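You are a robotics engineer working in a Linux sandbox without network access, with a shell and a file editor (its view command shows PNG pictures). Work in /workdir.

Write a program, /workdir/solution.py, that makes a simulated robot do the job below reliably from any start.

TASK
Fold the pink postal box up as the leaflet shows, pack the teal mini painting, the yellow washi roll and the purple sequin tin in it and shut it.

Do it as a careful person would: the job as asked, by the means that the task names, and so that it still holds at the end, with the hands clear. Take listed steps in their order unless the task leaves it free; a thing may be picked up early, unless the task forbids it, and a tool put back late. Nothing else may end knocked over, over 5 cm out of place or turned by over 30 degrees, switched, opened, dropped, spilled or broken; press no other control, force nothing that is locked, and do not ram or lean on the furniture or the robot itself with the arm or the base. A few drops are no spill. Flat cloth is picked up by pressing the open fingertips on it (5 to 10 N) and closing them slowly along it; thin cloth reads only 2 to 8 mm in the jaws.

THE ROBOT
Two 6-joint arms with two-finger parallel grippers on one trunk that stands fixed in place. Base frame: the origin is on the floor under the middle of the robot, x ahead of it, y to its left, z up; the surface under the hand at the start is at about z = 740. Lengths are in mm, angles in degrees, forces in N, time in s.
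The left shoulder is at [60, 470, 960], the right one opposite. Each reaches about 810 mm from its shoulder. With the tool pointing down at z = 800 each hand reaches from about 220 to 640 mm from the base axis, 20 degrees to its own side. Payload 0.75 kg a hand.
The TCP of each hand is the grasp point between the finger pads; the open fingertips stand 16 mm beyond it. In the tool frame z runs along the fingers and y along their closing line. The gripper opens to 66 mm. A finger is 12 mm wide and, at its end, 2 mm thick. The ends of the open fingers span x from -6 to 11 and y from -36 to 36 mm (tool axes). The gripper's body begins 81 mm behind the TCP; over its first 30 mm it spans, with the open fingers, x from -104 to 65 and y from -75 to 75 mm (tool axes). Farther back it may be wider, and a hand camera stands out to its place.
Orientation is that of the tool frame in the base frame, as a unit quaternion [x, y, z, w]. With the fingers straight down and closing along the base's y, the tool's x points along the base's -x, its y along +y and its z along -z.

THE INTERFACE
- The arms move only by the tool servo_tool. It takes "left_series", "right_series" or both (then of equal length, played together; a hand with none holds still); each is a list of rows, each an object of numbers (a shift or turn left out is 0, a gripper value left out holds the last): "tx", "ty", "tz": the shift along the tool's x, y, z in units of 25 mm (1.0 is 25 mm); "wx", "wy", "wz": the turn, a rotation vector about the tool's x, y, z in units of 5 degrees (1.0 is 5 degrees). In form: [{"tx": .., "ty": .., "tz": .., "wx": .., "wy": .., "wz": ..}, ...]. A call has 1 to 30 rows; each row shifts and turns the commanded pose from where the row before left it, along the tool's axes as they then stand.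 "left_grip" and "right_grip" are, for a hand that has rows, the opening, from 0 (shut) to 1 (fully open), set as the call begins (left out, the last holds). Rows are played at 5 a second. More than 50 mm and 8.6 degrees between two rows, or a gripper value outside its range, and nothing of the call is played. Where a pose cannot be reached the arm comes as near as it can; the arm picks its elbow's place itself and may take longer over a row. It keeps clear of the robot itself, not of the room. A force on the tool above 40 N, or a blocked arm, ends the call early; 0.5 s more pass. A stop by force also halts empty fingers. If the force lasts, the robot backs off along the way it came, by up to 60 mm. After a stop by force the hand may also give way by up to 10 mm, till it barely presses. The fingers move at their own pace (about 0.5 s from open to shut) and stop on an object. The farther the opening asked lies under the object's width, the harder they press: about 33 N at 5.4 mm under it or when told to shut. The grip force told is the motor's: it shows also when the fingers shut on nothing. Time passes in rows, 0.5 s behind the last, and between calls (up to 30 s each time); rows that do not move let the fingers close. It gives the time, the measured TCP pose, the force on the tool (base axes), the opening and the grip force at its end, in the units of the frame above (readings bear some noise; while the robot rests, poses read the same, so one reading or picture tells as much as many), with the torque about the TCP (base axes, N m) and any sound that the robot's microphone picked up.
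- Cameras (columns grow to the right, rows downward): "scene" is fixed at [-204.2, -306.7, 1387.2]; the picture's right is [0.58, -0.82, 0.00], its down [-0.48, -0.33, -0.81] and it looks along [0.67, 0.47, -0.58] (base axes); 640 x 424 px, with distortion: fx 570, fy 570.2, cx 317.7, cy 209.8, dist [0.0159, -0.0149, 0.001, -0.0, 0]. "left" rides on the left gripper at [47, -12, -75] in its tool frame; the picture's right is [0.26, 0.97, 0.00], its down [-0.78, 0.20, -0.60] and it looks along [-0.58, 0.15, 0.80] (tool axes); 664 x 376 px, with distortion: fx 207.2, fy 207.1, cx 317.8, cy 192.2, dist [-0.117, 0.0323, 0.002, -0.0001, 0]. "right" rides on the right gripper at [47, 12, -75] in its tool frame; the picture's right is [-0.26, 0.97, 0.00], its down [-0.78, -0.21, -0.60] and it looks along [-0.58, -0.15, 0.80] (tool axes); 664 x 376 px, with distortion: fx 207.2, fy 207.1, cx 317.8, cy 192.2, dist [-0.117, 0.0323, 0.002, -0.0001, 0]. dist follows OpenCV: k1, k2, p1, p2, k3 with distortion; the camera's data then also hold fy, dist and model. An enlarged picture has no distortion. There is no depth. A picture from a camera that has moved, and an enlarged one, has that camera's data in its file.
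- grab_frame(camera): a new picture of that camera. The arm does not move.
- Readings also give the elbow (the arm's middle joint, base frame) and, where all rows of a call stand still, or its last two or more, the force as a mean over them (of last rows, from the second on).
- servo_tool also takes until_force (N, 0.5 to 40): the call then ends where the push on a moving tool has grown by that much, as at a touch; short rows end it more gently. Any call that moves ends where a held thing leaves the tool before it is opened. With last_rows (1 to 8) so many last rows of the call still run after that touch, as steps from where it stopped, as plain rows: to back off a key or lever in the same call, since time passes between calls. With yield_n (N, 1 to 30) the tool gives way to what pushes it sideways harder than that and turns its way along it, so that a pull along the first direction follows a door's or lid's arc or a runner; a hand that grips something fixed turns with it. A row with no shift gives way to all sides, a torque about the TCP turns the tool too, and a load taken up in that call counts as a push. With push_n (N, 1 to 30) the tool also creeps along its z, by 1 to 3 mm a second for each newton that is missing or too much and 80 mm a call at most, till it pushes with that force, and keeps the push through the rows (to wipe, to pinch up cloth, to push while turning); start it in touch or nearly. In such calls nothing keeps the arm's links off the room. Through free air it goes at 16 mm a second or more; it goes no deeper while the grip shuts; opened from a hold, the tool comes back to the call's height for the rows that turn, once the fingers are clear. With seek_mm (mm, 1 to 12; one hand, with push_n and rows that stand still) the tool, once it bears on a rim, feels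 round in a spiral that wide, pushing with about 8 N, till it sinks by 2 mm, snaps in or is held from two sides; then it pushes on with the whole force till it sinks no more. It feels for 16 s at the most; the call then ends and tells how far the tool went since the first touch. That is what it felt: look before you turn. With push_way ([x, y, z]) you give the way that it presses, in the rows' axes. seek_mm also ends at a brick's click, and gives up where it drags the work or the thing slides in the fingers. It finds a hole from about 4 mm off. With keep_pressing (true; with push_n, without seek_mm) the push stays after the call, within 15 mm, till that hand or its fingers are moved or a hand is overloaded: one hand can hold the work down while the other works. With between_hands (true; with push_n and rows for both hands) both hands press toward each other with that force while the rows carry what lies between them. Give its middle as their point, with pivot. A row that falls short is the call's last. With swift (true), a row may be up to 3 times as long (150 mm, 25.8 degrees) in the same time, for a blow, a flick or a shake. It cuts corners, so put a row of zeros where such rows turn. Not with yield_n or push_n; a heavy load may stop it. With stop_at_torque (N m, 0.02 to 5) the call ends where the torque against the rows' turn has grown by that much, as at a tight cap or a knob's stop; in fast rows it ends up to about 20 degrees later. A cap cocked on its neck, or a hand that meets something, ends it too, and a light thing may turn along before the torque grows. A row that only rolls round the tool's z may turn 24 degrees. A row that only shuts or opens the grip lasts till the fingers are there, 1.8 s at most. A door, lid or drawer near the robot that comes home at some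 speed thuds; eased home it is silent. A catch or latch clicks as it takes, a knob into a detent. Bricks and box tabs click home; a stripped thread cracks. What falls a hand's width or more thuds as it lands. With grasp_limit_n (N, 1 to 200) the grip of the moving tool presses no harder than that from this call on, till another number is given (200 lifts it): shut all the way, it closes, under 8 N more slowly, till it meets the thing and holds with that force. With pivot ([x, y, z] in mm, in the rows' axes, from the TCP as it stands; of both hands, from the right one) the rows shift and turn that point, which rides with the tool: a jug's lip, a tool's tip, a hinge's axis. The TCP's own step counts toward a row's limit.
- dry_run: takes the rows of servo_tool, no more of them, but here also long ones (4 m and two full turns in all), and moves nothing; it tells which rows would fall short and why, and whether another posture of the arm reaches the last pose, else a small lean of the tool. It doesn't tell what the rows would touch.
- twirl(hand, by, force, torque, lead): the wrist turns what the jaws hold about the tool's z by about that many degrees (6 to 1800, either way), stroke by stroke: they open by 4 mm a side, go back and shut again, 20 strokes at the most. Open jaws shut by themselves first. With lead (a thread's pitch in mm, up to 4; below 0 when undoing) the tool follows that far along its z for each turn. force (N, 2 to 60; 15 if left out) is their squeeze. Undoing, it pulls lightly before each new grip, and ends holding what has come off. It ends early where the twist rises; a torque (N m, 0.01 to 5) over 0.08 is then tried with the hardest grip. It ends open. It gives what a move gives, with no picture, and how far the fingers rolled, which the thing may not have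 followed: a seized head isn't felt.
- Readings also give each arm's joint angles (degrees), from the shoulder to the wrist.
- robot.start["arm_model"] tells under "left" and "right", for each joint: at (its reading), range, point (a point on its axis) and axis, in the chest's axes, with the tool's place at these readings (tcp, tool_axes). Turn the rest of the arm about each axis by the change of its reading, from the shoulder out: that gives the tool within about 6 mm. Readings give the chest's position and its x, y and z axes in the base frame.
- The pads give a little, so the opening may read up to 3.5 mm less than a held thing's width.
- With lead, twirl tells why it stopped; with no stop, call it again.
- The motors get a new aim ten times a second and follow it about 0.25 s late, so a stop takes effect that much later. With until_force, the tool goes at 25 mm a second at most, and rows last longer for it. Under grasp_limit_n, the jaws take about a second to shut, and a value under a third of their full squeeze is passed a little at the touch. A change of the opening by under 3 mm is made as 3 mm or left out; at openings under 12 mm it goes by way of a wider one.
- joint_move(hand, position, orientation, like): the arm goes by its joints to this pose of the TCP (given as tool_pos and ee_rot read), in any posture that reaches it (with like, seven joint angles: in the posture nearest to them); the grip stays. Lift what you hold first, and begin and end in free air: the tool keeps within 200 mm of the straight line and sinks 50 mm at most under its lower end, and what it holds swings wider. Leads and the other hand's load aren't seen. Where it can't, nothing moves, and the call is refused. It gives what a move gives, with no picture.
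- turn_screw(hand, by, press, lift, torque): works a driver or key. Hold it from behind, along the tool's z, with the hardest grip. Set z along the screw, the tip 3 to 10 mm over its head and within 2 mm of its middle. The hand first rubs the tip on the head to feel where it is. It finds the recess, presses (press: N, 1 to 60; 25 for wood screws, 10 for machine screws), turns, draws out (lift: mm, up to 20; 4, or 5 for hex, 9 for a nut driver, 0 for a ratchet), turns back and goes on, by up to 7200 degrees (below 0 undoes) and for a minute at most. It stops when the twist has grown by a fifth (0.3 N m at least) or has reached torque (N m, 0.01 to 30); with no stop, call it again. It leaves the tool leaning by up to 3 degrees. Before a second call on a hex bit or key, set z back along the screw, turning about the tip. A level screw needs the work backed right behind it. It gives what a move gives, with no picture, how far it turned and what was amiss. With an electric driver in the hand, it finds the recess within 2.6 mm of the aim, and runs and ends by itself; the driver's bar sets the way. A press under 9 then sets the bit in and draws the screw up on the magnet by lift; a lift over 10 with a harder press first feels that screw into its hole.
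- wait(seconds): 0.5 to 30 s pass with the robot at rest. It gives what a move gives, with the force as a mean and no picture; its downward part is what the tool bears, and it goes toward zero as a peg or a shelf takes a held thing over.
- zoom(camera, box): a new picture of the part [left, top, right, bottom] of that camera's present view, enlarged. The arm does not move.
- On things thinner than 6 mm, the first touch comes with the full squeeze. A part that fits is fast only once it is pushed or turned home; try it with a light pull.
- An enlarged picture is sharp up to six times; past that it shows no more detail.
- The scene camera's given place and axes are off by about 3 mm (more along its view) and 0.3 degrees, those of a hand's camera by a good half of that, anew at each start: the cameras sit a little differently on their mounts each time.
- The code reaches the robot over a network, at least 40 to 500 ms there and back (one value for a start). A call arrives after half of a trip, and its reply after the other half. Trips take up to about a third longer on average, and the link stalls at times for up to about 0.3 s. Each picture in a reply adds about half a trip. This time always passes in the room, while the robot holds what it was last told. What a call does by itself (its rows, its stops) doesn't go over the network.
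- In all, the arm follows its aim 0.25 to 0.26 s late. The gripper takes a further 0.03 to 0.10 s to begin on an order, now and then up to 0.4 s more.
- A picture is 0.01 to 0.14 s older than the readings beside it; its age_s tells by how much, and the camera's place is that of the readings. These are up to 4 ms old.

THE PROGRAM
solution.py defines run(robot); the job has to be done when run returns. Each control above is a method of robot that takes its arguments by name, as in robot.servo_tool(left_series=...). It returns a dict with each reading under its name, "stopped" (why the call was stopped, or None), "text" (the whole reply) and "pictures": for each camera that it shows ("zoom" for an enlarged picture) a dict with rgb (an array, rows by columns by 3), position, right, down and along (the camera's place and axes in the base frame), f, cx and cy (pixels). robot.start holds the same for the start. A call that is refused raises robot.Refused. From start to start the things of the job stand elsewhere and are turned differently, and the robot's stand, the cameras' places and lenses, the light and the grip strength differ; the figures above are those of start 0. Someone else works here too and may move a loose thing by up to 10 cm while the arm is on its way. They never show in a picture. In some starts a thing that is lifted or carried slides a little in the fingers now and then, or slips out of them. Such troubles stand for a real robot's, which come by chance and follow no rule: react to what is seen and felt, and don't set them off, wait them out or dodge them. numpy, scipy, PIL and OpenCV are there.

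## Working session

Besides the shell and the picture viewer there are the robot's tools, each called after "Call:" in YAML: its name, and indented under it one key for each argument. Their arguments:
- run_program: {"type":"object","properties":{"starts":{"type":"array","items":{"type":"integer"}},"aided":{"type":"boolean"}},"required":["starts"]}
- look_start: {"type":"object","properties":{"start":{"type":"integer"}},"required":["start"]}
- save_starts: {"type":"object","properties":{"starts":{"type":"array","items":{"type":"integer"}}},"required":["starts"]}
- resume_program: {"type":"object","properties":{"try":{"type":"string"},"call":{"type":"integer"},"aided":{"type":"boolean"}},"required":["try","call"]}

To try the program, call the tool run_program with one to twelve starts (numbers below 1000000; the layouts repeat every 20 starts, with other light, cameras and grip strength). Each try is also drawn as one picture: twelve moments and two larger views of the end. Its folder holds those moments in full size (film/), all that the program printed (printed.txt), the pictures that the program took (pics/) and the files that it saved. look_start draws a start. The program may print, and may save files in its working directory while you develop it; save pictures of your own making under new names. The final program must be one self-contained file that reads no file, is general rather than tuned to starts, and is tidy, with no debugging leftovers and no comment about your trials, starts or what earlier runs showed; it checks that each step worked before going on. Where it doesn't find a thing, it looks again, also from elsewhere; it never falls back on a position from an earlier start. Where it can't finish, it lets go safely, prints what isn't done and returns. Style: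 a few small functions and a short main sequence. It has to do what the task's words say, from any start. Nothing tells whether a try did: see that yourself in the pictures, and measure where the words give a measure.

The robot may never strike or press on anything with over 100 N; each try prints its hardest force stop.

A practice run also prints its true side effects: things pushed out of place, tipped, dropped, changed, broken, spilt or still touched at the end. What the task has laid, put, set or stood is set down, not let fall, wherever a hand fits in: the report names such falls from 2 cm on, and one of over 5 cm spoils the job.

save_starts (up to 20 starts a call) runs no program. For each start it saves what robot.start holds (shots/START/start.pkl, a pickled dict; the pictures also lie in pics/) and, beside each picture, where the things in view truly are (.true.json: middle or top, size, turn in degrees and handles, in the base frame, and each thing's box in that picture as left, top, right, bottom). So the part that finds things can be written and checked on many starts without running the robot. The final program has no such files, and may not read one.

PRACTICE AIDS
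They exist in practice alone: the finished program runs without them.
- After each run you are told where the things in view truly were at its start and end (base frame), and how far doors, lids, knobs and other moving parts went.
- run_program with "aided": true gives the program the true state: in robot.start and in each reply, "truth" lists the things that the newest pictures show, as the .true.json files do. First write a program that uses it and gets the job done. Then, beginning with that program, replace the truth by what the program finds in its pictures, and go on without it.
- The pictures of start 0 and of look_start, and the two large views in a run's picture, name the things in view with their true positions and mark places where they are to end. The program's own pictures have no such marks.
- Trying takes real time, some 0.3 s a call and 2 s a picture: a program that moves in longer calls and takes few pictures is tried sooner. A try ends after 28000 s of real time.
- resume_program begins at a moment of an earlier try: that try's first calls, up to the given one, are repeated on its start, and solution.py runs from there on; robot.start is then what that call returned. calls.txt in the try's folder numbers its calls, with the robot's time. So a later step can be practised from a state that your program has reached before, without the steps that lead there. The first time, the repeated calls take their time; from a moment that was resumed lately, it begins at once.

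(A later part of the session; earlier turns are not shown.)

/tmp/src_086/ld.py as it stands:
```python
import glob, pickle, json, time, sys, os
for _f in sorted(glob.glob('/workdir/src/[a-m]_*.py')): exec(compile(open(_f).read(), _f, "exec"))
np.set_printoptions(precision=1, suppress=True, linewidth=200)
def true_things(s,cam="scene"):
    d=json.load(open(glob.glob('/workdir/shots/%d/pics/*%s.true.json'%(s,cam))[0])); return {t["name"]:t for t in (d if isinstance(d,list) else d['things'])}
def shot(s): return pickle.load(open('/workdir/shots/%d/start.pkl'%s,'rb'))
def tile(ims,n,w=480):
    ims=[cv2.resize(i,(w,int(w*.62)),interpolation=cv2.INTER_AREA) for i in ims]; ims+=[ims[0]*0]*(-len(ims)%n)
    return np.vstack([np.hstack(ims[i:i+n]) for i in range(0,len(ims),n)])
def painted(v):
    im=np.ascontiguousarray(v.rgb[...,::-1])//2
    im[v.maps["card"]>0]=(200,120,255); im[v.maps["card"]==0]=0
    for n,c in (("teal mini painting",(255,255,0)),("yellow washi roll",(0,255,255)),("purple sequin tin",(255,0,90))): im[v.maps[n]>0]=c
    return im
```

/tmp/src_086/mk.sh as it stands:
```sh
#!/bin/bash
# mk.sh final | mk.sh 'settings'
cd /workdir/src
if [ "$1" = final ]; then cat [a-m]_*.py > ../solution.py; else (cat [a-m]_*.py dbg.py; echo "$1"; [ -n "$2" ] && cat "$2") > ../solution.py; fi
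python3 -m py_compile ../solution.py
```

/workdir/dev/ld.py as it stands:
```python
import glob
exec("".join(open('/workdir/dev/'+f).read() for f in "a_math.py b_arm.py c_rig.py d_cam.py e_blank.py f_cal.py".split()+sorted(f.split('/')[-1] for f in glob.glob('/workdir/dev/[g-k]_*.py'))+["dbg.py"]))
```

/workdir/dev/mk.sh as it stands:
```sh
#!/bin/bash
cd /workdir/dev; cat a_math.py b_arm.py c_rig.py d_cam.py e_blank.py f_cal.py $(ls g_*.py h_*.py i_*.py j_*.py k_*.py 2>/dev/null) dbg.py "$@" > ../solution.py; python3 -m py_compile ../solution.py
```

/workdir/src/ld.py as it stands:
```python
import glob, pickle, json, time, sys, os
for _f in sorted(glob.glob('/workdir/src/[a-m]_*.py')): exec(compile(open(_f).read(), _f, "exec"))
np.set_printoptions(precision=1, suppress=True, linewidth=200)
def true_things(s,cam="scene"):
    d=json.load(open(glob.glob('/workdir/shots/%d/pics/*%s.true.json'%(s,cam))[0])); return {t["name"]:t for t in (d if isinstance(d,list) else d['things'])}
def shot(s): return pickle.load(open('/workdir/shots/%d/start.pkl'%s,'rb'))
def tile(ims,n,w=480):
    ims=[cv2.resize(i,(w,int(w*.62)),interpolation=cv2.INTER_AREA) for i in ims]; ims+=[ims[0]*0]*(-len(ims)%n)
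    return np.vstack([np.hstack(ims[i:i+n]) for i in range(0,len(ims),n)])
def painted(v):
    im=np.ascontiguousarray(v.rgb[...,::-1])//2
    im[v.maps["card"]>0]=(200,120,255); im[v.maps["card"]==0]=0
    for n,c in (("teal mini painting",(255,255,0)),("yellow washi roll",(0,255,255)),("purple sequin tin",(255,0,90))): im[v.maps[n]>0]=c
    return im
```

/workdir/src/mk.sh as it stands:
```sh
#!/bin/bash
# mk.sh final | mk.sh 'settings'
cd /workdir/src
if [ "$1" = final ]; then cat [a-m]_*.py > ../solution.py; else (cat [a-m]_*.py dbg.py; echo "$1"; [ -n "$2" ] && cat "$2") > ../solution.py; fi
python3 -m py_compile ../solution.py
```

Call:
run_program:
  starts: [1016,1008,1018,1013,1026,1030,1045,1042]
  aided: true

```text
start 1016: the program ran to its end; ended at 1300 s after 483 calls; force stops 0; side effects: none; picture: runs/095_start1016/film.png
truly, at the start (base frame, mm): pink postal box middle [406.0, 261.0, 749.0], turned 0.0 degrees; teal mini painting middle [527.0, -29.0, 756.0], turned -43.0 degrees; pink postal box inside top [406.0, 263.0, 751.0], turned 0.0 degrees; yellow washi roll middle [310.0, 74.0, 756.0], turned -155.0 degrees; purple sequin tin middle [384.0, -133.0, 756.0], turned 171.0 degrees; pink postal box left side middle [299.0, 262.0, 749.0], turned to -0.0 degrees (shut 90.0, open 0.0); parcel project board middle [391.0, 268.0, 744.0], turned -90.0 degrees; pink postal box left front ear middle [299.0, 169.0, 749.0], turned to -0.0 degrees (shut 90.0, open 0.0); pink postal box front wall middle [405.0, 159.0, 749.0], turned to -0.0 degrees (shut 90.0, open 0.0); pink postal box left back ear middle [300.0, 354.0, 749.0], turned to 0.0 degrees (shut 90.0, open 0.0); pink postal box back wall middle [406.0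, 363.0, 749.0], turned to -0.0 degrees (shut 90.0, open 0.0); pink postal box wall top middle [405.0, 121.0, 749.0], turned to 0.0 degrees (shut 90.0, open 0.0); pink postal box right side middle [512.0, 260.0, 749.0], turned to -0.0 degrees (shut 90.0, open 0.0); pink postal box inner wall middle [405.0, 83.0, 749.0], turned to 0.0 degrees (shut 90.0, open 0.0); pink postal box right front ear middle [512.0, 168.0, 749.0], turned to -0.0 degrees (shut 90.0, open 0.0); pink postal box right back ear middle [513.0, 353.0, 749.0], turned to 0.0 degrees (shut 90.0, open 0.0)
truly, at the end (base frame, mm): pink postal box middle [402.0, 225.0, 749.0], turned -1.0 degrees; folded teal t-shirt middle [571.0, -559.0, 770.0], turned -89.0 degrees; pink postal box left back ear middle [360.0, 289.0, 785.0], turned to 90.0 degrees (shut 90.0, open 0.0); folded teal t-shirt middle [576.0, -553.0, 750.0], turned -91.0 degrees; pink postal box back wall middle [403.0, 293.0, 785.0], turned to 88.2 degrees (shut 90.0, open 0.0); pink postal box lid middle [402.0, 232.0, 819.0], turned to 92.3 degrees (shut 90.0, open 0.0); pink postal box left lid wing middle [335.0, 230.0, 794.0], turned to 91.5 degrees (shut 90.0, open 0.0); pink postal box right back ear middle [445.0, 288.0, 785.0], turned to 89.7 degrees (shut 90.0, open 0.0); pink postal box left side middle [330.0, 226.0, 785.0], turned to 89.9 degrees (shut 90.0, open 0.0); parcel project board middle [391.0, 267.0, 744.0], turned -90.0 degrees; pink postal box right lid wing middle [469.0, 229.0, 794.0], turned to 90.5 degrees (shut 90.0, open 0.0); pink postal box wall top middle [401.0, 162.0, 820.0], turned to 82.5 degrees (shut 90.0, open 0.0)
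truly, parts that move: pink postal box left side turns from 90 (shut) to 0 (open) degrees: -0 at the start, -0 to 148.3 on the way, 89.9 at the end; pink postal box left front ear turns from 90 (shut) to 0 (open) degrees: -0 at the start, -27.8 to 157.4 on the way, 89.6 at the end; pink postal box front wall turns from 90 (shut) to 0 (open) degrees: -0 at the start, -1 to 90.4 on the way, 89.7 at the end; pink postal box left back ear turns from 90 (shut) to 0 (open) degrees: 0 at the start, -27.8 to 159.3 on the way, 90 at the end; pink postal box back wall turns from 90 (shut) to 0 (open) degrees: -0 at the start, -2.2 to 90.5 on the way, 88.2 at the end; pink postal box wall top turns from 90 (shut) to 0 (open) degrees: 0 at the start, -0.1 to 97.8 on the way, 82.5 at the end; pink postal box right side turns from 90 (shut) to 0 (open) degrees: -0 at the start, -0 to 148.3 on the way, 89.5 at the end; pink postal box inner wall turns from 90 (shut) to 0 (open) degrees: 0 at the start, 0 to 110.5 on the way, 96.9 at the end
DONE
steps 0:0 1:42 2:90 3:105 4:117 5:132 6:148 7:163 8:179 9:206 10:219 11:260 12:291 13:310 14:330 15:352 16:363 17:399 18:418 19:452 END call 483 real 1510 s

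start 1008: the program ran to its end; ended at 1106 s after 489 calls; force stops 0; side effects: none; picture: runs/095_start1008/film.png
truly, at the start (base frame, mm): pink postal box middle [405.0, 254.0, 749.0], turned 0.0 degrees; teal mini painting middle [356.0, -155.0, 756.0], turned -39.0 degrees; pink postal box inside top [405.0, 256.0, 751.0], turned 0.0 degrees; yellow washi roll middle [383.0, -64.0, 756.0], turned -38.0 degrees; purple sequin tin middle [522.0, -116.0, 756.0], turned -164.0 degrees; parcel project board middle [390.0, 261.0, 744.0], turned -90.0 degrees; pink postal box right side middle [512.0, 255.0, 749.0], turned to -0.0 degrees (shut 90.0, open 0.0); pink postal box front wall middle [406.0, 153.0, 749.0], turned to -0.0 degrees (shut 90.0, open 0.0); pink postal box back wall middle [405.0, 356.0, 749.0], turned to -0.0 degrees (shut 90.0, open 0.0); pink postal box right front ear middle [513.0, 163.0, 749.0], turned to -0.0 degrees (shut 90.0, open 0.0); pink postal box right back ear middle [511.0, 348.0, 749.0], turned to 0.0 degrees (shut 90.0, open 0.0); pink postal box wall top middle [406.0, 114.0, 749.0], turned to 0.0 degrees (shut 90.0, open 0.0); pink postal box left side middle [299.0, 254.0, 749.0], turned to -0.0 degrees (shut 90.0, open 0.0); pink postal box left front ear middle [300.0, 161.0, 749.0], turned to -0.0 degrees (shut 90.0, open 0.0); pink postal box left back ear middle [298.0, 346.0, 749.0], turned to 0.0 degrees (shut 90.0, open 0.0); pink postal box inner wall middle [407.0, 76.0, 749.0], turned to 0.0 degrees (shut 90.0, open 0.0)
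truly, at the end (base frame, mm): teal mini painting middle [379.0, 194.0, 759.0], turned -89.0 degrees; pink postal box inside top [402.0, 216.0, 751.0], turned 0.0 degrees; pink postal box back wall middle [403.0, 282.0, 785.0], turned to 88.3 degrees (shut 90.0, open 0.0); pink postal box lid middle [402.0, 222.0, 819.0], turned to 92.5 degrees (shut 90.0, open 0.0); pink postal box left lid wing middle [336.0, 219.0, 794.0], turned to 91.2 degrees (shut 90.0, open 0.0); pink postal box left side middle [331.0, 215.0, 785.0], turned to 90.5 degrees (shut 90.0, open 0.0); parcel project board middle [390.0, 261.0, 744.0], turned -90.0 degrees
truly, parts that move: pink postal box right side turns from 90 (shut) to 0 (open) degrees: -0 at the start, -0 to 147 on the way, 89.8 at the end; pink postal box front wall turns from 90 (shut) to 0 (open) degrees: -0 at the start, -1.9 to 90.4 on the way, 89.6 at the end; pink postal box back wall turns from 90 (shut) to 0 (open) degrees: -0 at the start, -2.3 to 90.5 on the way, 88.3 at the end; pink postal box right front ear turns from 90 (shut) to 0 (open) degrees: -0 at the start, -24.7 to 157.7 on the way, 89.6 at the end; pink postal box right back ear turns from 90 (shut) to 0 (open) degrees: 0 at the start, -24.9 to 159.6 on the way, 90.2 at the end; pink postal box wall top turns from 90 (shut) to 0 (open) degrees: 0 at the start, -0.1 to 97.6 on the way, 94.7 at the end; pink postal box left side turns from 90 (shut) to 0 (open) degrees: -0 at the start, -0 to 147.5 on the way, 90.5 at the end; pink postal box left front ear turns from 90 (shut) to 0 (open) degrees: -0 at the start, -26.2 to 157.5 on the way, 89.6 at the end
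DONE
steps 0:0 1:41 2:89 3:104 4:116 5:131 6:147 7:162 8:178 9:205 10:218 11:258 12:289 13:308 14:328 15:349 16:360 17:395 18:428 19:461 END call 489 real 1341 s

start 1018: the program ran to its end; ended at 1603 s after 535 calls; force stops 0; side effects: none; picture: runs/095_start1018/film.png
truly, at the start (base frame, mm): pink postal box middle [453.0, 237.0, 749.0], turned 1.0 degrees; teal mini painting middle [413.0, -121.0, 756.0], turned 126.0 degrees; pink postal box inside top [453.0, 239.0, 751.0], turned 1.0 degrees; yellow washi roll middle [563.0, -103.0, 756.0], turned 164.0 degrees; purple sequin tin middle [362.0, -36.0, 756.0], turned -64.0 degrees; pink postal box left front ear middle [347.0, 143.0, 749.0], turned to -0.0 degrees (shut 90.0, open 0.0); pink postal box left side middle [346.0, 236.0, 749.0], turned to -0.0 degrees (shut 90.0, open 0.0); pink postal box front wall middle [454.0, 135.0, 749.0], turned to -0.0 degrees (shut 90.0, open 0.0); pink postal box wall top middle [454.0, 97.0, 749.0], turned to 0.0 degrees (shut 90.0, open 0.0); parcel project board middle [438.0, 244.0, 744.0], turned -89.0 degrees; pink postal box inner wall middle [455.0, 59.0, 749.0], turned to 0.0 degrees (shut 90.0, open 0.0); pink postal box left back ear middle [346.0, 329.0, 749.0], turned to 0.0 degrees (shut 90.0, open 0.0); pink postal box back wall middle [452.0, 339.0, 749.0], turned to -0.0 degrees (shut 90.0, open 0.0); pink postal box right front ear middle [560.0, 146.0, 749.0], turned to -0.0 degrees (shut 90.0, open 0.0); pink postal box right side middle [560.0, 238.0, 749.0], turned to -0.0 degrees (shut 90.0, open 0.0); pink postal box left lid wing middle [359.0, 438.0, 749.0], turned to 0.0 degrees (shut 90.0, open 0.0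)
truly, at the end (base frame, mm): pink postal box middle [402.0, 210.0, 749.0], turned -1.0 degrees; pink postal box inside top [402.0, 211.0, 751.0], turned -1.0 degrees; pink postal box left lid wing middle [336.0, 215.0, 794.0], turned to 91.6 degrees (shut 90.0, open 0.0); pink postal box left side middle [330.0, 211.0, 785.0], turned to 90.0 degrees (shut 90.0, open 0.0); pink postal box left back ear middle [361.0, 273.0, 785.0], turned to 90.0 degrees (shut 90.0, open 0.0); pink postal box lid middle [402.0, 217.0, 818.0], turned to 92.8 degrees (shut 90.0, open 0.0); pink postal box back wall middle [403.0, 277.0, 785.0], turned to 88.3 degrees (shut 90.0, open 0.0); pink postal box wall top middle [401.0, 146.0, 819.0], turned to 94.7 degrees (shut 90.0, open 0.0); pink postal box left front ear middle [359.0, 147.0, 785.0], turned to 89.6 degrees (shut 90.0, open 0.0); pink postal box lid flap middle [401.0, 154.0, 787.0], turned to 87.2 degrees (shut 90.0, open 0.0); pink postal box inner wall middle [401.0, 150.0, 784.0], turned to 84.7 degrees (shut 90.0, open 0.0); pink postal box right back ear middle [445.0, 272.0, 785.0], turned to 90.0 degrees (shut 90.0, open 0.0); pink postal box front wall middle [401.0, 143.0, 785.0], turned to 89.6 degrees (shut 90.0, open 0.0); pink postal box right lid wing middle [468.0, 213.0, 794.0], turned to 91.2 degrees (shut 90.0, open 0.0)
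truly, parts that move: pink postal box left front ear turns from 90 (shut) to 0 (open) degrees: -0 at the start, -27.8 to 157.2 on the way, 89.6 at the end; pink postal box left side turns from 90 (shut) to 0 (open) degrees: -0 at the start, -0 to 148.2 on the way, 90 at the end; pink postal box front wall turns from 90 (shut) to 0 (open) degrees: -0 at the start, -2.2 to 90.4 on the way, 89.6 at the end; pink postal box wall top turns from 90 (shut) to 0 (open) degrees: 0 at the start, -0.1 to 97.7 on the way, 94.7 at the end; pink postal box inner wall turns from 90 (shut) to 0 (open) degrees: 0 at the start, 0 to 109.3 on the way, 84.7 at the end; pink postal box left back ear turns from 90 (shut) to 0 (open) degrees: 0 at the start, -27.8 to 157.3 on the way, 90 at the end; pink postal box back wall turns from 90 (shut) to 0 (open) degrees: -0 at the start, -2 to 90.5 on the way, 88.3 at the end; pink postal box right front ear turns from 90 (shut) to 0 (open) degrees: -0 at the start, -24.9 to 158.8 on the way, 89.6 at the end
DONE
steps 0:0 1:44 2:98 3:115 4:130 5:147 6:164 7:182 8:199 9:227 10:240 11:283 12:320 13:342 14:364 15:388 16:400 17:436 18:470 19:507 END call 535 real 1807 s

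start 1013: the program ran to its end; ended at 1273 s after 518 calls; force stops 0; side effects: none; picture: runs/095_start1013/film.png
truly, at the start (base frame, mm): pink postal box middle [404.0, 235.0, 749.0], turned 1.0 degrees; teal mini painting middle [315.0, -33.0, 756.0], turned -24.0 degrees; pink postal box inside top [404.0, 236.0, 751.0], turned 1.0 degrees; yellow washi roll middle [510.0, 60.0, 756.0], turned 2.0 degrees; purple sequin tin middle [458.0, -110.0, 756.0], turned 47.0 degrees; pink postal box inner wall middle [406.0, 56.0, 749.0], turned to 0.0 degrees (shut 90.0, open 0.0); pink postal box wall top middle [406.0, 94.0, 749.0], turned to 0.0 degrees (shut 90.0, open 0.0); pink postal box front wall middle [405.0, 133.0, 749.0], turned to -0.0 degrees (shut 90.0, open 0.0); pink postal box left front ear middle [299.0, 141.0, 749.0], turned to -0.0 degrees (shut 90.0, open 0.0); pink postal box left side middle [297.0, 233.0, 749.0], turned to -0.0 degrees (shut 90.0, open 0.0); parcel project board middle [389.0, 241.0, 744.0], turned -89.0 degrees; pink postal box left back ear middle [297.0, 326.0, 749.0], turned to 0.0 degrees (shut 90.0, open 0.0); pink postal box right front ear middle [512.0, 143.0, 749.0], turned to -0.0 degrees (shut 90.0, open 0.0); pink postal box back wall middle [403.0, 336.0, 749.0], turned to -0.0 degrees (shut 90.0, open 0.0); pink postal box right side middle [511.0, 236.0, 749.0], turned to -0.0 degrees (shut 90.0, open 0.0); pink postal box right back ear middle [510.0, 328.0, 749.0], turned to 0.0 degrees (shut 90.0, open 0.0)
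truly, at the end (base frame, mm): pink postal box middle [404.0, 218.0, 749.0], turned -1.0 degrees; teal mini painting middle [382.0, 198.0, 759.0], turned -90.0 degrees; pink postal box inside top [405.0, 219.0, 751.0], turned -1.0 degrees; pink postal box back wall middle [405.0, 285.0, 785.0], turned to 88.1 degrees (shut 90.0, open 0.0); pink postal box lid middle [405.0, 225.0, 821.0], turned to 90.3 degrees (shut 90.0, open 0.0); pink postal box left lid wing middle [338.0, 222.0, 796.0], turned to 91.4 degrees (shut 90.0, open 0.0); pink postal box left side middle [333.0, 218.0, 785.0], turned to 90.4 degrees (shut 90.0, open 0.0); parcel project board middle [389.0, 240.0, 744.0], turned -89.0 degrees
truly, parts that move: pink postal box inner wall turns from 90 (shut) to 0 (open) degrees: 0 at the start, 0 to 110.2 on the way, 97.9 at the end; pink postal box wall top turns from 90 (shut) to 0 (open) degrees: 0 at the start, -0.1 to 96.1 on the way, 81.5 at the end; pink postal box front wall turns from 90 (shut) to 0 (open) degrees: -0 at the start, -0.9 to 90.4 on the way, 89.7 at the end; pink postal box left front ear turns from 90 (shut) to 0 (open) degrees: -0 at the start, -27.8 to 157.7 on the way, 89.6 at the end; pink postal box left side turns from 90 (shut) to 0 (open) degrees: -0 at the start, -0 to 148.4 on the way, 90.4 at the end; pink postal box left back ear turns from 90 (shut) to 0 (open) degrees: 0 at the start, -27.8 to 158.7 on the way, 90.3 at the end; pink postal box right front ear turns from 90 (shut) to 0 (open) degrees: -0 at the start, -25.2 to 158.3 on the way, 89.6 at the end; pink postal box back wall turns from 90 (shut) to 0 (open) degrees: -0 at the start, -2.3 to 90.4 on the way, 88.1 at the end
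DONE
steps 0:0 1:41 2:89 3:104 4:116 5:131 6:147 7:162 8:178 9:205 10:224 11:265 12:296 13:315 14:335 15:356 16:367 17:415 18:454 19:490 END call 518 real 1453 s

start 1026: the program ran to its end; ended at 1206 s after 500 calls; force stops 0; side effects: none; picture: runs/095_start1026/film.png
truly, at the start (base frame, mm): pink postal box middle [456.0, 88.0, 749.0], turned 0.0 degrees; teal mini painting middle [528.0, -248.0, 756.0], turned -18.0 degrees; pink postal box inside top [456.0, 90.0, 751.0], turned 0.0 degrees; yellow washi roll middle [607.0, -195.0, 756.0], turned 98.0 degrees; purple sequin tin middle [344.0, -131.0, 756.0], turned -107.0 degrees; pink postal box inner wall middle [455.0, -90.0, 749.0], turned to 0.0 degrees (shut 90.0, open 0.0); pink postal box left side middle [349.0, 89.0, 749.0], turned to -0.0 degrees (shut 90.0, open 0.0); pink postal box wall top middle [455.0, -52.0, 749.0], turned to 0.0 degrees (shut 90.0, open 0.0); pink postal box left back ear middle [350.0, 181.0, 749.0], turned to 0.0 degrees (shut 90.0, open 0.0); pink postal box left front ear middle [349.0, -4.0, 749.0], turned to -0.0 degrees (shut 90.0, open 0.0); parcel project board middle [441.0, 95.0, 744.0], turned -90.0 degrees; pink postal box front wall middle [455.0, -14.0, 749.0], turned to -0.0 degrees (shut 90.0, open 0.0); pink postal box back wall middle [456.0, 190.0, 749.0], turned to -0.0 degrees (shut 90.0, open 0.0); pink postal box left lid wing middle [365.0, 290.0, 749.0], turned to 0.0 degrees (shut 90.0, open 0.0); pink postal box right front ear middle [562.0, -5.0, 749.0], turned to -0.0 degrees (shut 90.0, open 0.0); pink postal box lid middle [457.0, 286.0, 749.0], turned to -0.0 degrees (shut 90.0, open 0.0)
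truly, at the end (base frame, mm): pink postal box middle [407.0, 184.0, 749.0], turned 0.0 degrees; pink postal box left back ear middle [365.0, 247.0, 784.0], turned to 90.0 degrees (shut 90.0, open 0.0); pink postal box back wall middle [407.0, 251.0, 785.0], turned to 88.3 degrees (shut 90.0, open 0.0); pink postal box lid middle [407.0, 191.0, 818.0], turned to 93.0 degrees (shut 90.0, open 0.0); pink postal box left lid wing middle [341.0, 188.0, 793.0], turned to 91.2 degrees (shut 90.0, open 0.0); pink postal box left side middle [336.0, 183.0, 785.0], turned to 90.0 degrees (shut 90.0, open 0.0)
truly, parts that move: pink postal box inner wall turns from 90 (shut) to 0 (open) degrees: 0 at the start, 0 to 110.1 on the way, 96.9 at the end; pink postal box left side turns from 90 (shut) to 0 (open) degrees: -0 at the start, -0 to 148.4 on the way, 90 at the end; pink postal box wall top turns from 90 (shut) to 0 (open) degrees: 0 at the start, -0.1 to 97.4 on the way, 82.4 at the end; pink postal box left back ear turns from 90 (shut) to 0 (open) degrees: 0 at the start, -27.8 to 157.1 on the way, 90 at the end; pink postal box left front ear turns from 90 (shut) to 0 (open) degrees: -0 at the start, -27.8 to 156.8 on the way, 89.6 at the end; pink postal box front wall turns from 90 (shut) to 0 (open) degrees: -0 at the start, -2.5 to 90.4 on the way, 89.7 at the end; pink postal box back wall turns from 90 (shut) to 0 (open) degrees: -0 at the start, -2.9 to 90.5 on the way, 88.3 at the end; pink postal box left lid wing turns from 90 (shut) to 0 (open) degrees: 0 at the start, 0 to 154.4 on the way, 91.2 at the end
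DONE
steps 0:0 1:45 2:93 3:108 4:120 5:135 6:151 7:166 8:182 9:211 10:224 11:266 12:298 13:317 14:337 15:359 16:370 17:405 18:439 19:472 END call 500 real 1431 s

start 1030: the program ran to its end; ended at 1360 s after 527 calls; force stops 0; side effects: none; picture: runs/095_start1030/film.png
truly, at the start (base frame, mm): pink postal box middle [358.0, 238.0, 749.0], turned 2.0 degrees; teal mini painting middle [402.0, -25.0, 756.0], turned -95.0 degrees; pink postal box inside top [358.0, 239.0, 751.0], turned 2.0 degrees; yellow washi roll middle [353.0, -100.0, 756.0], turned 103.0 degrees; purple sequin tin middle [428.0, -187.0, 752.0], turned 37.0 degrees; pink postal box front wall middle [361.0, 136.0, 749.0], turned to -0.0 degrees (shut 90.0, open 0.0); pink postal box wall top middle [362.0, 98.0, 749.0], turned to 0.0 degrees (shut 90.0, open 0.0); pink postal box left front ear middle [254.0, 142.0, 749.0], turned to -0.0 degrees (shut 90.0, open 0.0); pink postal box inner wall middle [363.0, 60.0, 749.0], turned to 0.0 degrees (shut 90.0, open 0.0); pink postal box left side middle [251.0, 235.0, 749.0], turned to -0.0 degrees (shut 90.0, open 0.0); parcel project board middle [343.0, 244.0, 744.0], turned -88.0 degrees; pink postal box right front ear middle [467.0, 148.0, 749.0], turned to -0.0 degrees (shut 90.0, open 0.0); pink postal box right side middle [464.0, 241.0, 749.0], turned to -0.0 degrees (shut 90.0, open 0.0); pink postal box left back ear middle [249.0, 328.0, 749.0], turned to 0.0 degrees (shut 90.0, open 0.0); pink postal box back wall middle [355.0, 340.0, 749.0], turned to -0.0 degrees (shut 90.0, open 0.0); pink postal box right back ear middle [462.0, 334.0, 749.0], turned to 0.0 degrees (shut 90.0, open 0.0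)
truly, at the end (base frame, mm): pink postal box middle [359.0, 212.0, 749.0], turned -1.0 degrees; pink postal box left lid wing middle [293.0, 217.0, 792.0], turned to 91.5 degrees (shut 90.0, open 0.0); pink postal box left side middle [288.0, 212.0, 785.0], turned to 90.2 degrees (shut 90.0, open 0.0); pink postal box left back ear middle [318.0, 275.0, 784.0], turned to 90.1 degrees (shut 90.0, open 0.0); pink postal box lid middle [359.0, 219.0, 817.0], turned to 94.2 degrees (shut 90.0, open 0.0); pink postal box back wall middle [360.0, 279.0, 785.0], turned to 88.3 degrees (shut 90.0, open 0.0); pink postal box wall top middle [359.0, 148.0, 819.0], turned to 94.7 degrees (shut 90.0, open 0.0); pink postal box right back ear middle [402.0, 274.0, 785.0], turned to 90.0 degrees (shut 90.0, open 0.0); pink postal box lid flap middle [359.0, 156.0, 784.0], turned to 85.7 degrees (shut 90.0, open 0.0); pink postal box inner wall middle [359.0, 152.0, 784.0], turned to 84.7 degrees (shut 90.0, open 0.0); parcel project board middle [342.0, 244.0, 744.0], turned -88.0 degrees; pink postal box front wall middle [359.0, 145.0, 785.0], turned to 89.6 degrees (shut 90.0, open 0.0); pink postal box right lid wing middle [426.0, 216.0, 792.0], turned to 91.0 degrees (shut 90.0, open 0.0); pink postal box right side middle [431.0, 211.0, 785.0], turned to 89.8 degrees (shut 90.0, open 0.0); folded teal t-shirt middle [521.0, -559.0, 770.0], turned -89.0 degrees
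truly, parts that move: pink postal box front wall turns from 90 (shut) to 0 (open) degrees: -0 at the start, -1.2 to 90.4 on the way, 89.6 at the end; pink postal box wall top turns from 90 (shut) to 0 (open) degrees: 0 at the start, -0.1 to 97.4 on the way, 94.7 at the end; pink postal box left front ear turns from 90 (shut) to 0 (open) degrees: -0 at the start, -27.1 to 156.6 on the way, 89.6 at the end; pink postal box inner wall turns from 90 (shut) to 0 (open) degrees: 0 at the start, 0 to 110.1 on the way, 84.7 at the end; pink postal box left side turns from 90 (shut) to 0 (open) degrees: -0 at the start, -0 to 147.8 on the way, 90.2 at the end; pink postal box right front ear turns from 90 (shut) to 0 (open) degrees: -0 at the start, -26.1 to 157.7 on the way, 89.6 at the end; pink postal box right side turns from 90 (shut) to 0 (open) degrees: -0 at the start, -0 to 147.5 on the way, 89.8 at the end; pink postal box left back ear turns from 90 (shut) to 0 (open) degrees: 0 at the start, -27.3 to 158.5 on the way, 90.1 at the end
DONE
steps 0:0 1:43 2:95 3:112 4:127 5:144 6:161 7:178 8:195 9:223 10:236 11:279 12:315 13:337 14:359 15:383 16:395 17:431 18:465 19:499 END call 527 real 1574 s

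start 1045: the program ran to its end; ended at 1456 s after 528 calls; force stops 0; side effects: none; picture: runs/095_start1045/film.png
truly, at the start (base frame, mm): pink postal box middle [455.0, 266.0, 749.0], turned -1.0 degrees; teal mini painting middle [389.0, -133.0, 756.0], turned -173.0 degrees; pink postal box inside top [455.0, 268.0, 751.0], turned -1.0 degrees; yellow washi roll middle [382.0, 11.0, 756.0], turned 11.0 degrees; purple sequin tin middle [355.0, -57.0, 756.0], turned 83.0 degrees; pink postal box left front ear middle [347.0, 174.0, 749.0], turned to -0.0 degrees (shut 90.0, open 0.0); pink postal box left side middle [348.0, 267.0, 749.0], turned to -0.0 degrees (shut 90.0, open 0.0); pink postal box front wall middle [454.0, 164.0, 749.0], turned to -0.0 degrees (shut 90.0, open 0.0); pink postal box wall top middle [453.0, 126.0, 749.0], turned to 0.0 degrees (shut 90.0, open 0.0); parcel project board middle [440.0, 273.0, 744.0], turned -91.0 degrees; pink postal box inner wall middle [453.0, 88.0, 749.0], turned to 0.0 degrees (shut 90.0, open 0.0); pink postal box left back ear middle [349.0, 360.0, 749.0], turned to 0.0 degrees (shut 90.0, open 0.0); pink postal box back wall middle [456.0, 368.0, 749.0], turned to -0.0 degrees (shut 90.0, open 0.0); pink postal box right front ear middle [560.0, 172.0, 749.0], turned to -0.0 degrees (shut 90.0, open 0.0); pink postal box right side middle [561.0, 265.0, 749.0], turned to -0.0 degrees (shut 90.0, open 0.0); pink postal box right back ear middle [562.0, 358.0, 749.0], turned to 0.0 degrees (shut 90.0, open 0.0)
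truly, at the end (base frame, mm): pink postal box middle [388.0, 217.0, 749.0], turned 0.0 degrees; pink postal box inside top [388.0, 219.0, 751.0], turned 0.0 degrees; pink postal box left lid wing middle [322.0, 222.0, 794.0], turned to 91.5 degrees (shut 90.0, open 0.0); pink postal box left side middle [317.0, 217.0, 785.0], turned to 89.8 degrees (shut 90.0, open 0.0); pink postal box left back ear middle [347.0, 280.0, 785.0], turned to 90.0 degrees (shut 90.0, open 0.0); pink postal box lid middle [388.0, 224.0, 819.0], turned to 92.4 degrees (shut 90.0, open 0.0); pink postal box back wall middle [389.0, 285.0, 785.0], turned to 88.2 degrees (shut 90.0, open 0.0); pink postal box wall top middle [388.0, 153.0, 819.0], turned to 94.7 degrees (shut 90.0, open 0.0); pink postal box lid flap middle [388.0, 162.0, 788.0], turned to 87.6 degrees (shut 90.0, open 0.0); pink postal box inner wall middle [388.0, 157.0, 784.0], turned to 84.7 degrees (shut 90.0, open 0.0); pink postal box front wall middle [388.0, 150.0, 785.0], turned to 89.6 degrees (shut 90.0, open 0.0); pink postal box right lid wing middle [455.0, 221.0, 794.0], turned to 90.3 degrees (shut 90.0, open 0.0)
truly, parts that move: pink postal box left front ear turns from 90 (shut) to 0 (open) degrees: -0 at the start, -25 to 157.4 on the way, 89.6 at the end; pink postal box left side turns from 90 (shut) to 0 (open) degrees: -0 at the start, -0.1 to 147.1 on the way, 89.8 at the end; pink postal box front wall turns from 90 (shut) to 0 (open) degrees: -0 at the start, -1.9 to 90.4 on the way, 89.6 at the end; pink postal box wall top turns from 90 (shut) to 0 (open) degrees: 0 at the start, -0.1 to 97.7 on the way, 94.7 at the end; pink postal box inner wall turns from 90 (shut) to 0 (open) degrees: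 0 at the start, 0 to 110.6 on the way, 84.7 at the end; pink postal box left back ear turns from 90 (shut) to 0 (open) degrees: 0 at the start, -25.2 to 158.3 on the way, 90 at the end; pink postal box back wall turns from 90 (shut) to 0 (open) degrees: -0 at the start, -3.3 to 90.4 on the way, 88.2 at the end; pink postal box right front ear turns from 90 (shut) to 0 (open) degrees: -0 at the start, -26.6 to 158 on the way, 89.6 at the end
DONE
steps 0:0 1:42 2:96 3:113 4:128 5:145 6:162 7:180 8:197 9:225 10:238 11:279 12:316 13:338 14:360 15:384 16:396 17:432 18:466 19:500 END call 528 real 1672 s

start 1042: the program ran to its end; ended at 1262 s after 507 calls; force stops 0; side effects: none; picture: runs/095_start1042/film.png
truly, at the start (base frame, mm): pink postal box middle [464.0, 196.0, 749.0], turned 0.0 degrees; teal mini painting middle [567.0, -118.0, 756.0], turned -128.0 degrees; pink postal box inside top [464.0, 198.0, 751.0], turned 0.0 degrees; yellow washi roll middle [578.0, 19.0, 756.0], turned -15.0 degrees; purple sequin tin middle [459.0, -77.0, 756.0], turned -126.0 degrees; pink postal box left side middle [357.0, 196.0, 749.0], turned to -0.0 degrees (shut 90.0, open 0.0); pink postal box left back ear middle [357.0, 288.0, 749.0], turned to 0.0 degrees (shut 90.0, open 0.0); parcel project board middle [449.0, 203.0, 744.0], turned -90.0 degrees; pink postal box back wall middle [463.0, 298.0, 749.0], turned to -0.0 degrees (shut 90.0, open 0.0); pink postal box left front ear middle [358.0, 103.0, 749.0], turned to -0.0 degrees (shut 90.0, open 0.0); pink postal box inner wall middle [464.0, 18.0, 749.0], turned to 0.0 degrees (shut 90.0, open 0.0); pink postal box left lid wing middle [371.0, 397.0, 749.0], turned to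 0.0 degrees (shut 90.0, open 0.0); pink postal box front wall middle [464.0, 94.0, 749.0], turned to -0.0 degrees (shut 90.0, open 0.0); pink postal box wall top middle [464.0, 56.0, 749.0], turned to 0.0 degrees (shut 90.0, open 0.0); pink postal box lid middle [463.0, 394.0, 749.0], turned to -0.0 degrees (shut 90.0, open 0.0); pink postal box right side middle [570.0, 196.0, 749.0], turned to -0.0 degrees (shut 90.0, open 0.0)
truly, at the end (base frame, mm): teal mini painting middle [380.0, 189.0, 759.0], turned -89.0 degrees; pink postal box inside top [402.0, 212.0, 751.0], turned 0.0 degrees; pink postal box back wall middle [403.0, 278.0, 785.0], turned to 88.3 degrees (shut 90.0, open 0.0); pink postal box lid middle [402.0, 217.0, 819.0], turned to 92.2 degrees (shut 90.0, open 0.0); pink postal box left lid wing middle [336.0, 215.0, 794.0], turned to 91.8 degrees (shut 90.0, open 0.0); pink postal box left side middle [331.0, 211.0, 785.0], turned to 90.2 degrees (shut 90.0, open 0.0)
truly, parts that move: pink postal box left side turns from 90 (shut) to 0 (open) degrees: -0 at the start, -0 to 146.9 on the way, 90.2 at the end; pink postal box left back ear turns from 90 (shut) to 0 (open) degrees: 0 at the start, -24.4 to 159.1 on the way, 90.4 at the end; pink postal box back wall turns from 90 (shut) to 0 (open) degrees: -0 at the start, -4.8 to 90.5 on the way, 88.3 at the end; pink postal box left front ear turns from 90 (shut) to 0 (open) degrees: -0 at the start, -24.2 to 157.5 on the way, 89.6 at the end; pink postal box inner wall turns from 90 (shut) to 0 (open) degrees: 0 at the start, 0 to 110.4 on the way, 98 at the end; pink postal box left lid wing turns from 90 (shut) to 0 (open) degrees: 0 at the start, 0 to 156.2 on the way, 91.8 at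 the end; pink postal box front wall turns from 90 (shut) to 0 (open) degrees: -0 at the start, -1.5 to 90.4 on the way, 89.7 at the end; pink postal box wall top turns from 90 (shut) to 0 (open) degrees: 0 at the start, -0.1 to 97.3 on the way, 81.3 at the end
DONE
steps 0:0 1:43 2:105 3:122 4:134 5:149 6:164 7:179 8:195 9:222 10:235 11:275 12:306 13:325 14:345 15:366 16:377 17:412 18:446 19:479 END call 507 real 1445 s
```

```bash
cd /workdir/src && cat inbox.py && python3 inbox.py ../runs/095_* 2>&1 | tail -12; ls /workdir; ls /workdir/runs/093_start1016
```

```text
exec(open('ld.py').read())
for run in sum([sorted(glob.glob('/workdir/runs/%s*'%p)) for p in sys.argv[1:]],[]):
    S={k:pickle.loads(v) for k,v in pickle.load(open(run+'/states.pkl','rb')).items()}
    if 19 not in S: continue
    T=S[19]["T"]; b=Box((*T["box"]["centre"][:2],T["box"]["yaw"]))
    print(run[-3:],*("%s(%s t%.0f)"%(n[0],",".join("%.0f"%a for a in b.local(V(*T[n]["centre"]))),T[n]["tilt"]) for n in THINGS),"T:",*("%.0f"%S[k]["T"]["wall top"]["now"] for k in (11,12,14,15,16,19)))
008 t(-24,-22,11 t0) y(-13,30,11 t0) p(33,4,11 t0) T: 81 82 82 82 82 82
013 t(-22,-20,11 t0) y(-13,32,11 t0) p(34,3,11 t0) T: 81 81 81 81 81 81
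016 t(-21,-23,11 t0) y(-9,28,11 t0) p(36,1,11 t0) T: 82 83 82 82 82 82
018 t(-20,-18,11 t0) y(-11,32,11 t0) p(36,3,11 t0) T: 81 81 82 81 81 81
026 t(-22,-23,11 t0) y(-12,28,11 t0) p(36,1,11 t0) T: 81 82 82 82 82 82
030 t(-24,-16,11 t0) y(-12,33,11 t0) p(32,6,11 t0) T: 81 82 82 82 82 82
042 t(-22,-21,11 t0) y(-12,30,11 t0) p(32,3,11 t0) T: 80 81 81 81 81 81
045 t(-23,-18,11 t0) y(-14,33,11 t0) p(34,7,11 t0) T: 81 82 82 82 82 82
__pycache__
dev
pics
runs
shots
solution.py
solution_092.py
src
start0
calls.txt
film
film.png
log.txt
looks.pkl
pics
printed.txt
sheet.png
solution.py
states.pkl
```

View /workdir/runs/095_start1018/film.png

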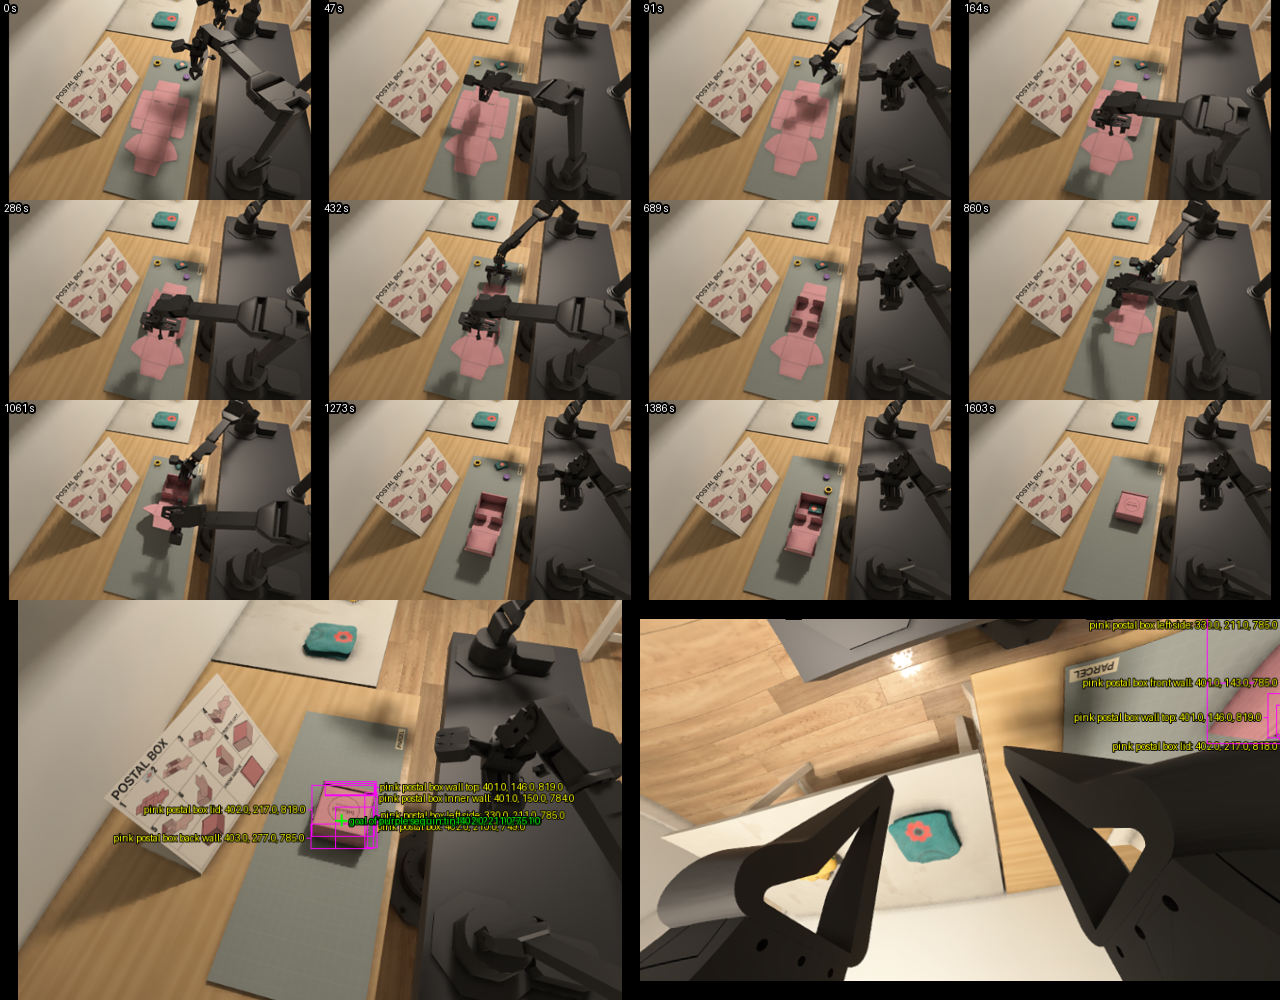

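```bash
cd /workdir/src && ./mk.sh 'TRIES=3; Rig.locked = LATCHED' && tail -2 ../runs/093_start1016/printed.txt | cut -c1-300; cat ../runs/094_start1018/printed.txt | cut -c1-250; NOITEM= ./lg 094_start1018 16 60 | cut -c1-200
```

```text
FAILED [542] step 19 shut_lid:1380/swing_lid:1369/raise_lid:1345/travel:374 stopped in row 30 (left hand): the force on the tool passed its limit at 41 N (the readings are from after the
steps 0:0 1:42 2:90 3:105 4:117 5:132 6:148 7:163 8:178 9:205 10:218 11:258 12:289 13:308 14:328 15:350 16:362 17:398 18:417 19:451 END call 545 real 1682 s
FAILED [417] step 16 teal mini painting pack:1546/carry:1483/travel:374 stopped in row 9 (right hand): the held thing left the tool; the commanded pose is now the measured one
FAILED [451] step 16 teal mini painting pack:1535/spot_things:1688/spot_things:842 the purple sequin tin was not found
FAILED [478] step 16 teal mini painting pack:1535/spot_things:1688/spot_things:842 the purple sequin tin was not found
steps 0:0 1:44 2:98 3:115 4:130 5:147 6:164 7:182 8:199 9:227 10:240 11:283 12:319 13:341 14:363 15:391 16:403 END call 481 real 1645 s
STEP 16 pack teal mini painting call 403 clock 1267.9
[408] look:710 L w66.0 f-2,7,-9
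[409]   LOOK [405.4 214.4  -0.4] err [ 3.1 -3.2  0.1] T=77(-15) I=97(+11) B=14(-1) ebn=85(-8)
[410]   SPOT painting [ 430. -109.] err [17.1 14. ] roll [562. -97.] err [-0.8  6.5] tin [361. -34.] err [-0.6  3.2]
[411] measure_thing:1429 R w65.8 f3,4,6
[412]   THING teal mini painting [ 412.5 -121.1  756.5  125.6] err [-0.4  2.   0.5] 0
[413] aim_at:1459 R w65.8 f4,2,6
[414]   THING teal mini painting [ 412.1 -121.8  755.6  126.1] err [-0.8  1.2 -0.4] 0
[415] carry:1479 R w65.8 f1,2,4
[416] carry:1480 R w49.2 f-6,-5,4
[417] carry:1483 R w8.7 f-6,-11,-0 e22,-41,-0 | painting=351,-30,771,147,0 STOP 9 held
FAILED [417] step 16 teal mini painting pack:1546/carry:1483/travel:374 STOP 9 held
```

Call:
resume_program:
  try: "093_start1016"
  call: 451
  aided: true

```text
start 1016: the program ran to its end; ended at 1504 s after 112 calls; force stops 2, the hardest at 40 N; side effects: none; picture: runs/096_start1016/film.png
truly, at the start (base frame, mm): pink postal box middle [406.0, 261.0, 749.0], turned 0.0 degrees; teal mini painting middle [527.0, -29.0, 756.0], turned -43.0 degrees; pink postal box inside top [406.0, 263.0, 751.0], turned 0.0 degrees; yellow washi roll middle [310.0, 74.0, 756.0], turned -155.0 degrees; purple sequin tin middle [384.0, -133.0, 756.0], turned 171.0 degrees; pink postal box left side middle [299.0, 262.0, 749.0], turned to -0.0 degrees (shut 90.0, open 0.0); parcel project board middle [391.0, 268.0, 744.0], turned -90.0 degrees; pink postal box left front ear middle [299.0, 169.0, 749.0], turned to -0.0 degrees (shut 90.0, open 0.0); pink postal box front wall middle [405.0, 159.0, 749.0], turned to -0.0 degrees (shut 90.0, open 0.0); pink postal box left back ear middle [300.0, 354.0, 749.0], turned to 0.0 degrees (shut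 90.0, open 0.0); pink postal box back wall middle [406.0, 363.0, 749.0], turned to -0.0 degrees (shut 90.0, open 0.0); pink postal box wall top middle [405.0, 121.0, 749.0], turned to 0.0 degrees (shut 90.0, open 0.0); pink postal box right side middle [512.0, 260.0, 749.0], turned to -0.0 degrees (shut 90.0, open 0.0); pink postal box inner wall middle [405.0, 83.0, 749.0], turned to 0.0 degrees (shut 90.0, open 0.0); pink postal box right front ear middle [512.0, 168.0, 749.0], turned to -0.0 degrees (shut 90.0, open 0.0); pink postal box right back ear middle [513.0, 353.0, 749.0], turned to 0.0 degrees (shut 90.0, open 0.0)
truly, at the end (base frame, mm): pink postal box middle [402.0, 218.0, 750.0], turned -1.0 degrees; folded teal t-shirt middle [571.0, -559.0, 770.0], turned -89.0 degrees; folded teal t-shirt middle [576.0, -553.0, 750.0], turned -91.0 degrees; pink postal box left back ear middle [361.0, 282.0, 784.0], turned to 90.0 degrees (shut 90.0, open 0.0); pink postal box back wall middle [403.0, 286.0, 785.0], turned to 88.2 degrees (shut 90.0, open 0.0); pink postal box lid middle [402.0, 225.0, 821.0], turned to 90.7 degrees (shut 90.0, open 0.0); pink postal box left lid wing middle [336.0, 223.0, 796.0], turned to 91.7 degrees (shut 90.0, open 0.0); pink postal box right back ear middle [445.0, 281.0, 785.0], turned to 90.0 degrees (shut 90.0, open 0.0); pink postal box left side middle [331.0, 220.0, 785.0], turned to 90.3 degrees (shut 90.0, open 0.0); parcel project board middle [391.0, 268.0, 744.0], turned -90.0 degrees
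truly, parts that move: pink postal box left side turns from 90 (shut) to 0 (open) degrees: -0 at the start, -0 to 148.3 on the way, 90.3 at the end; pink postal box left front ear turns from 90 (shut) to 0 (open) degrees: -0 at the start, -27.8 to 157.6 on the way, 89.6 at the end; pink postal box front wall turns from 90 (shut) to 0 (open) degrees: -0 at the start, -2.4 to 90.4 on the way, 89.6 at the end; pink postal box left back ear turns from 90 (shut) to 0 (open) degrees: 0 at the start, -27.8 to 158.4 on the way, 90 at the end; pink postal box back wall turns from 90 (shut) to 0 (open) degrees: -0 at the start, -2.7 to 90.5 on the way, 88.2 at the end; pink postal box wall top turns from 90 (shut) to 0 (open) degrees: 0 at the start, -0.1 to 96.8 on the way, 94.7 at the end; pink postal box right side turns from 90 (shut) to 0 (open) degrees: -0 at the start, -0 to 147.6 on the way, 89.8 at the end; pink postal box inner wall turns from 90 (shut) to 0 (open) degrees: 0 at the start, 0 to 110.4 on the way, 84.7 at the end
resume [(np.float64(0.8), '093_start1016', 19), (np.float64(4.38), '095_start1016', 19)]
FAILED [472] step 19 shut_lid:1385/swing_lid:1374/raise_lid:1350/travel:374 stopped in row 30 (left hand): the force on the tool passed its limit at 40 N (the readings are from after the
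FAILED [507] step 19 shut_lid:1385/swing_lid:1374/raise_lid:1350/travel:374 stopped in row 30 (left hand): the force on the tool passed its limit at 40 N (the readings are from after the
DONE
steps 19:451 END call 563 real 1605 s
```

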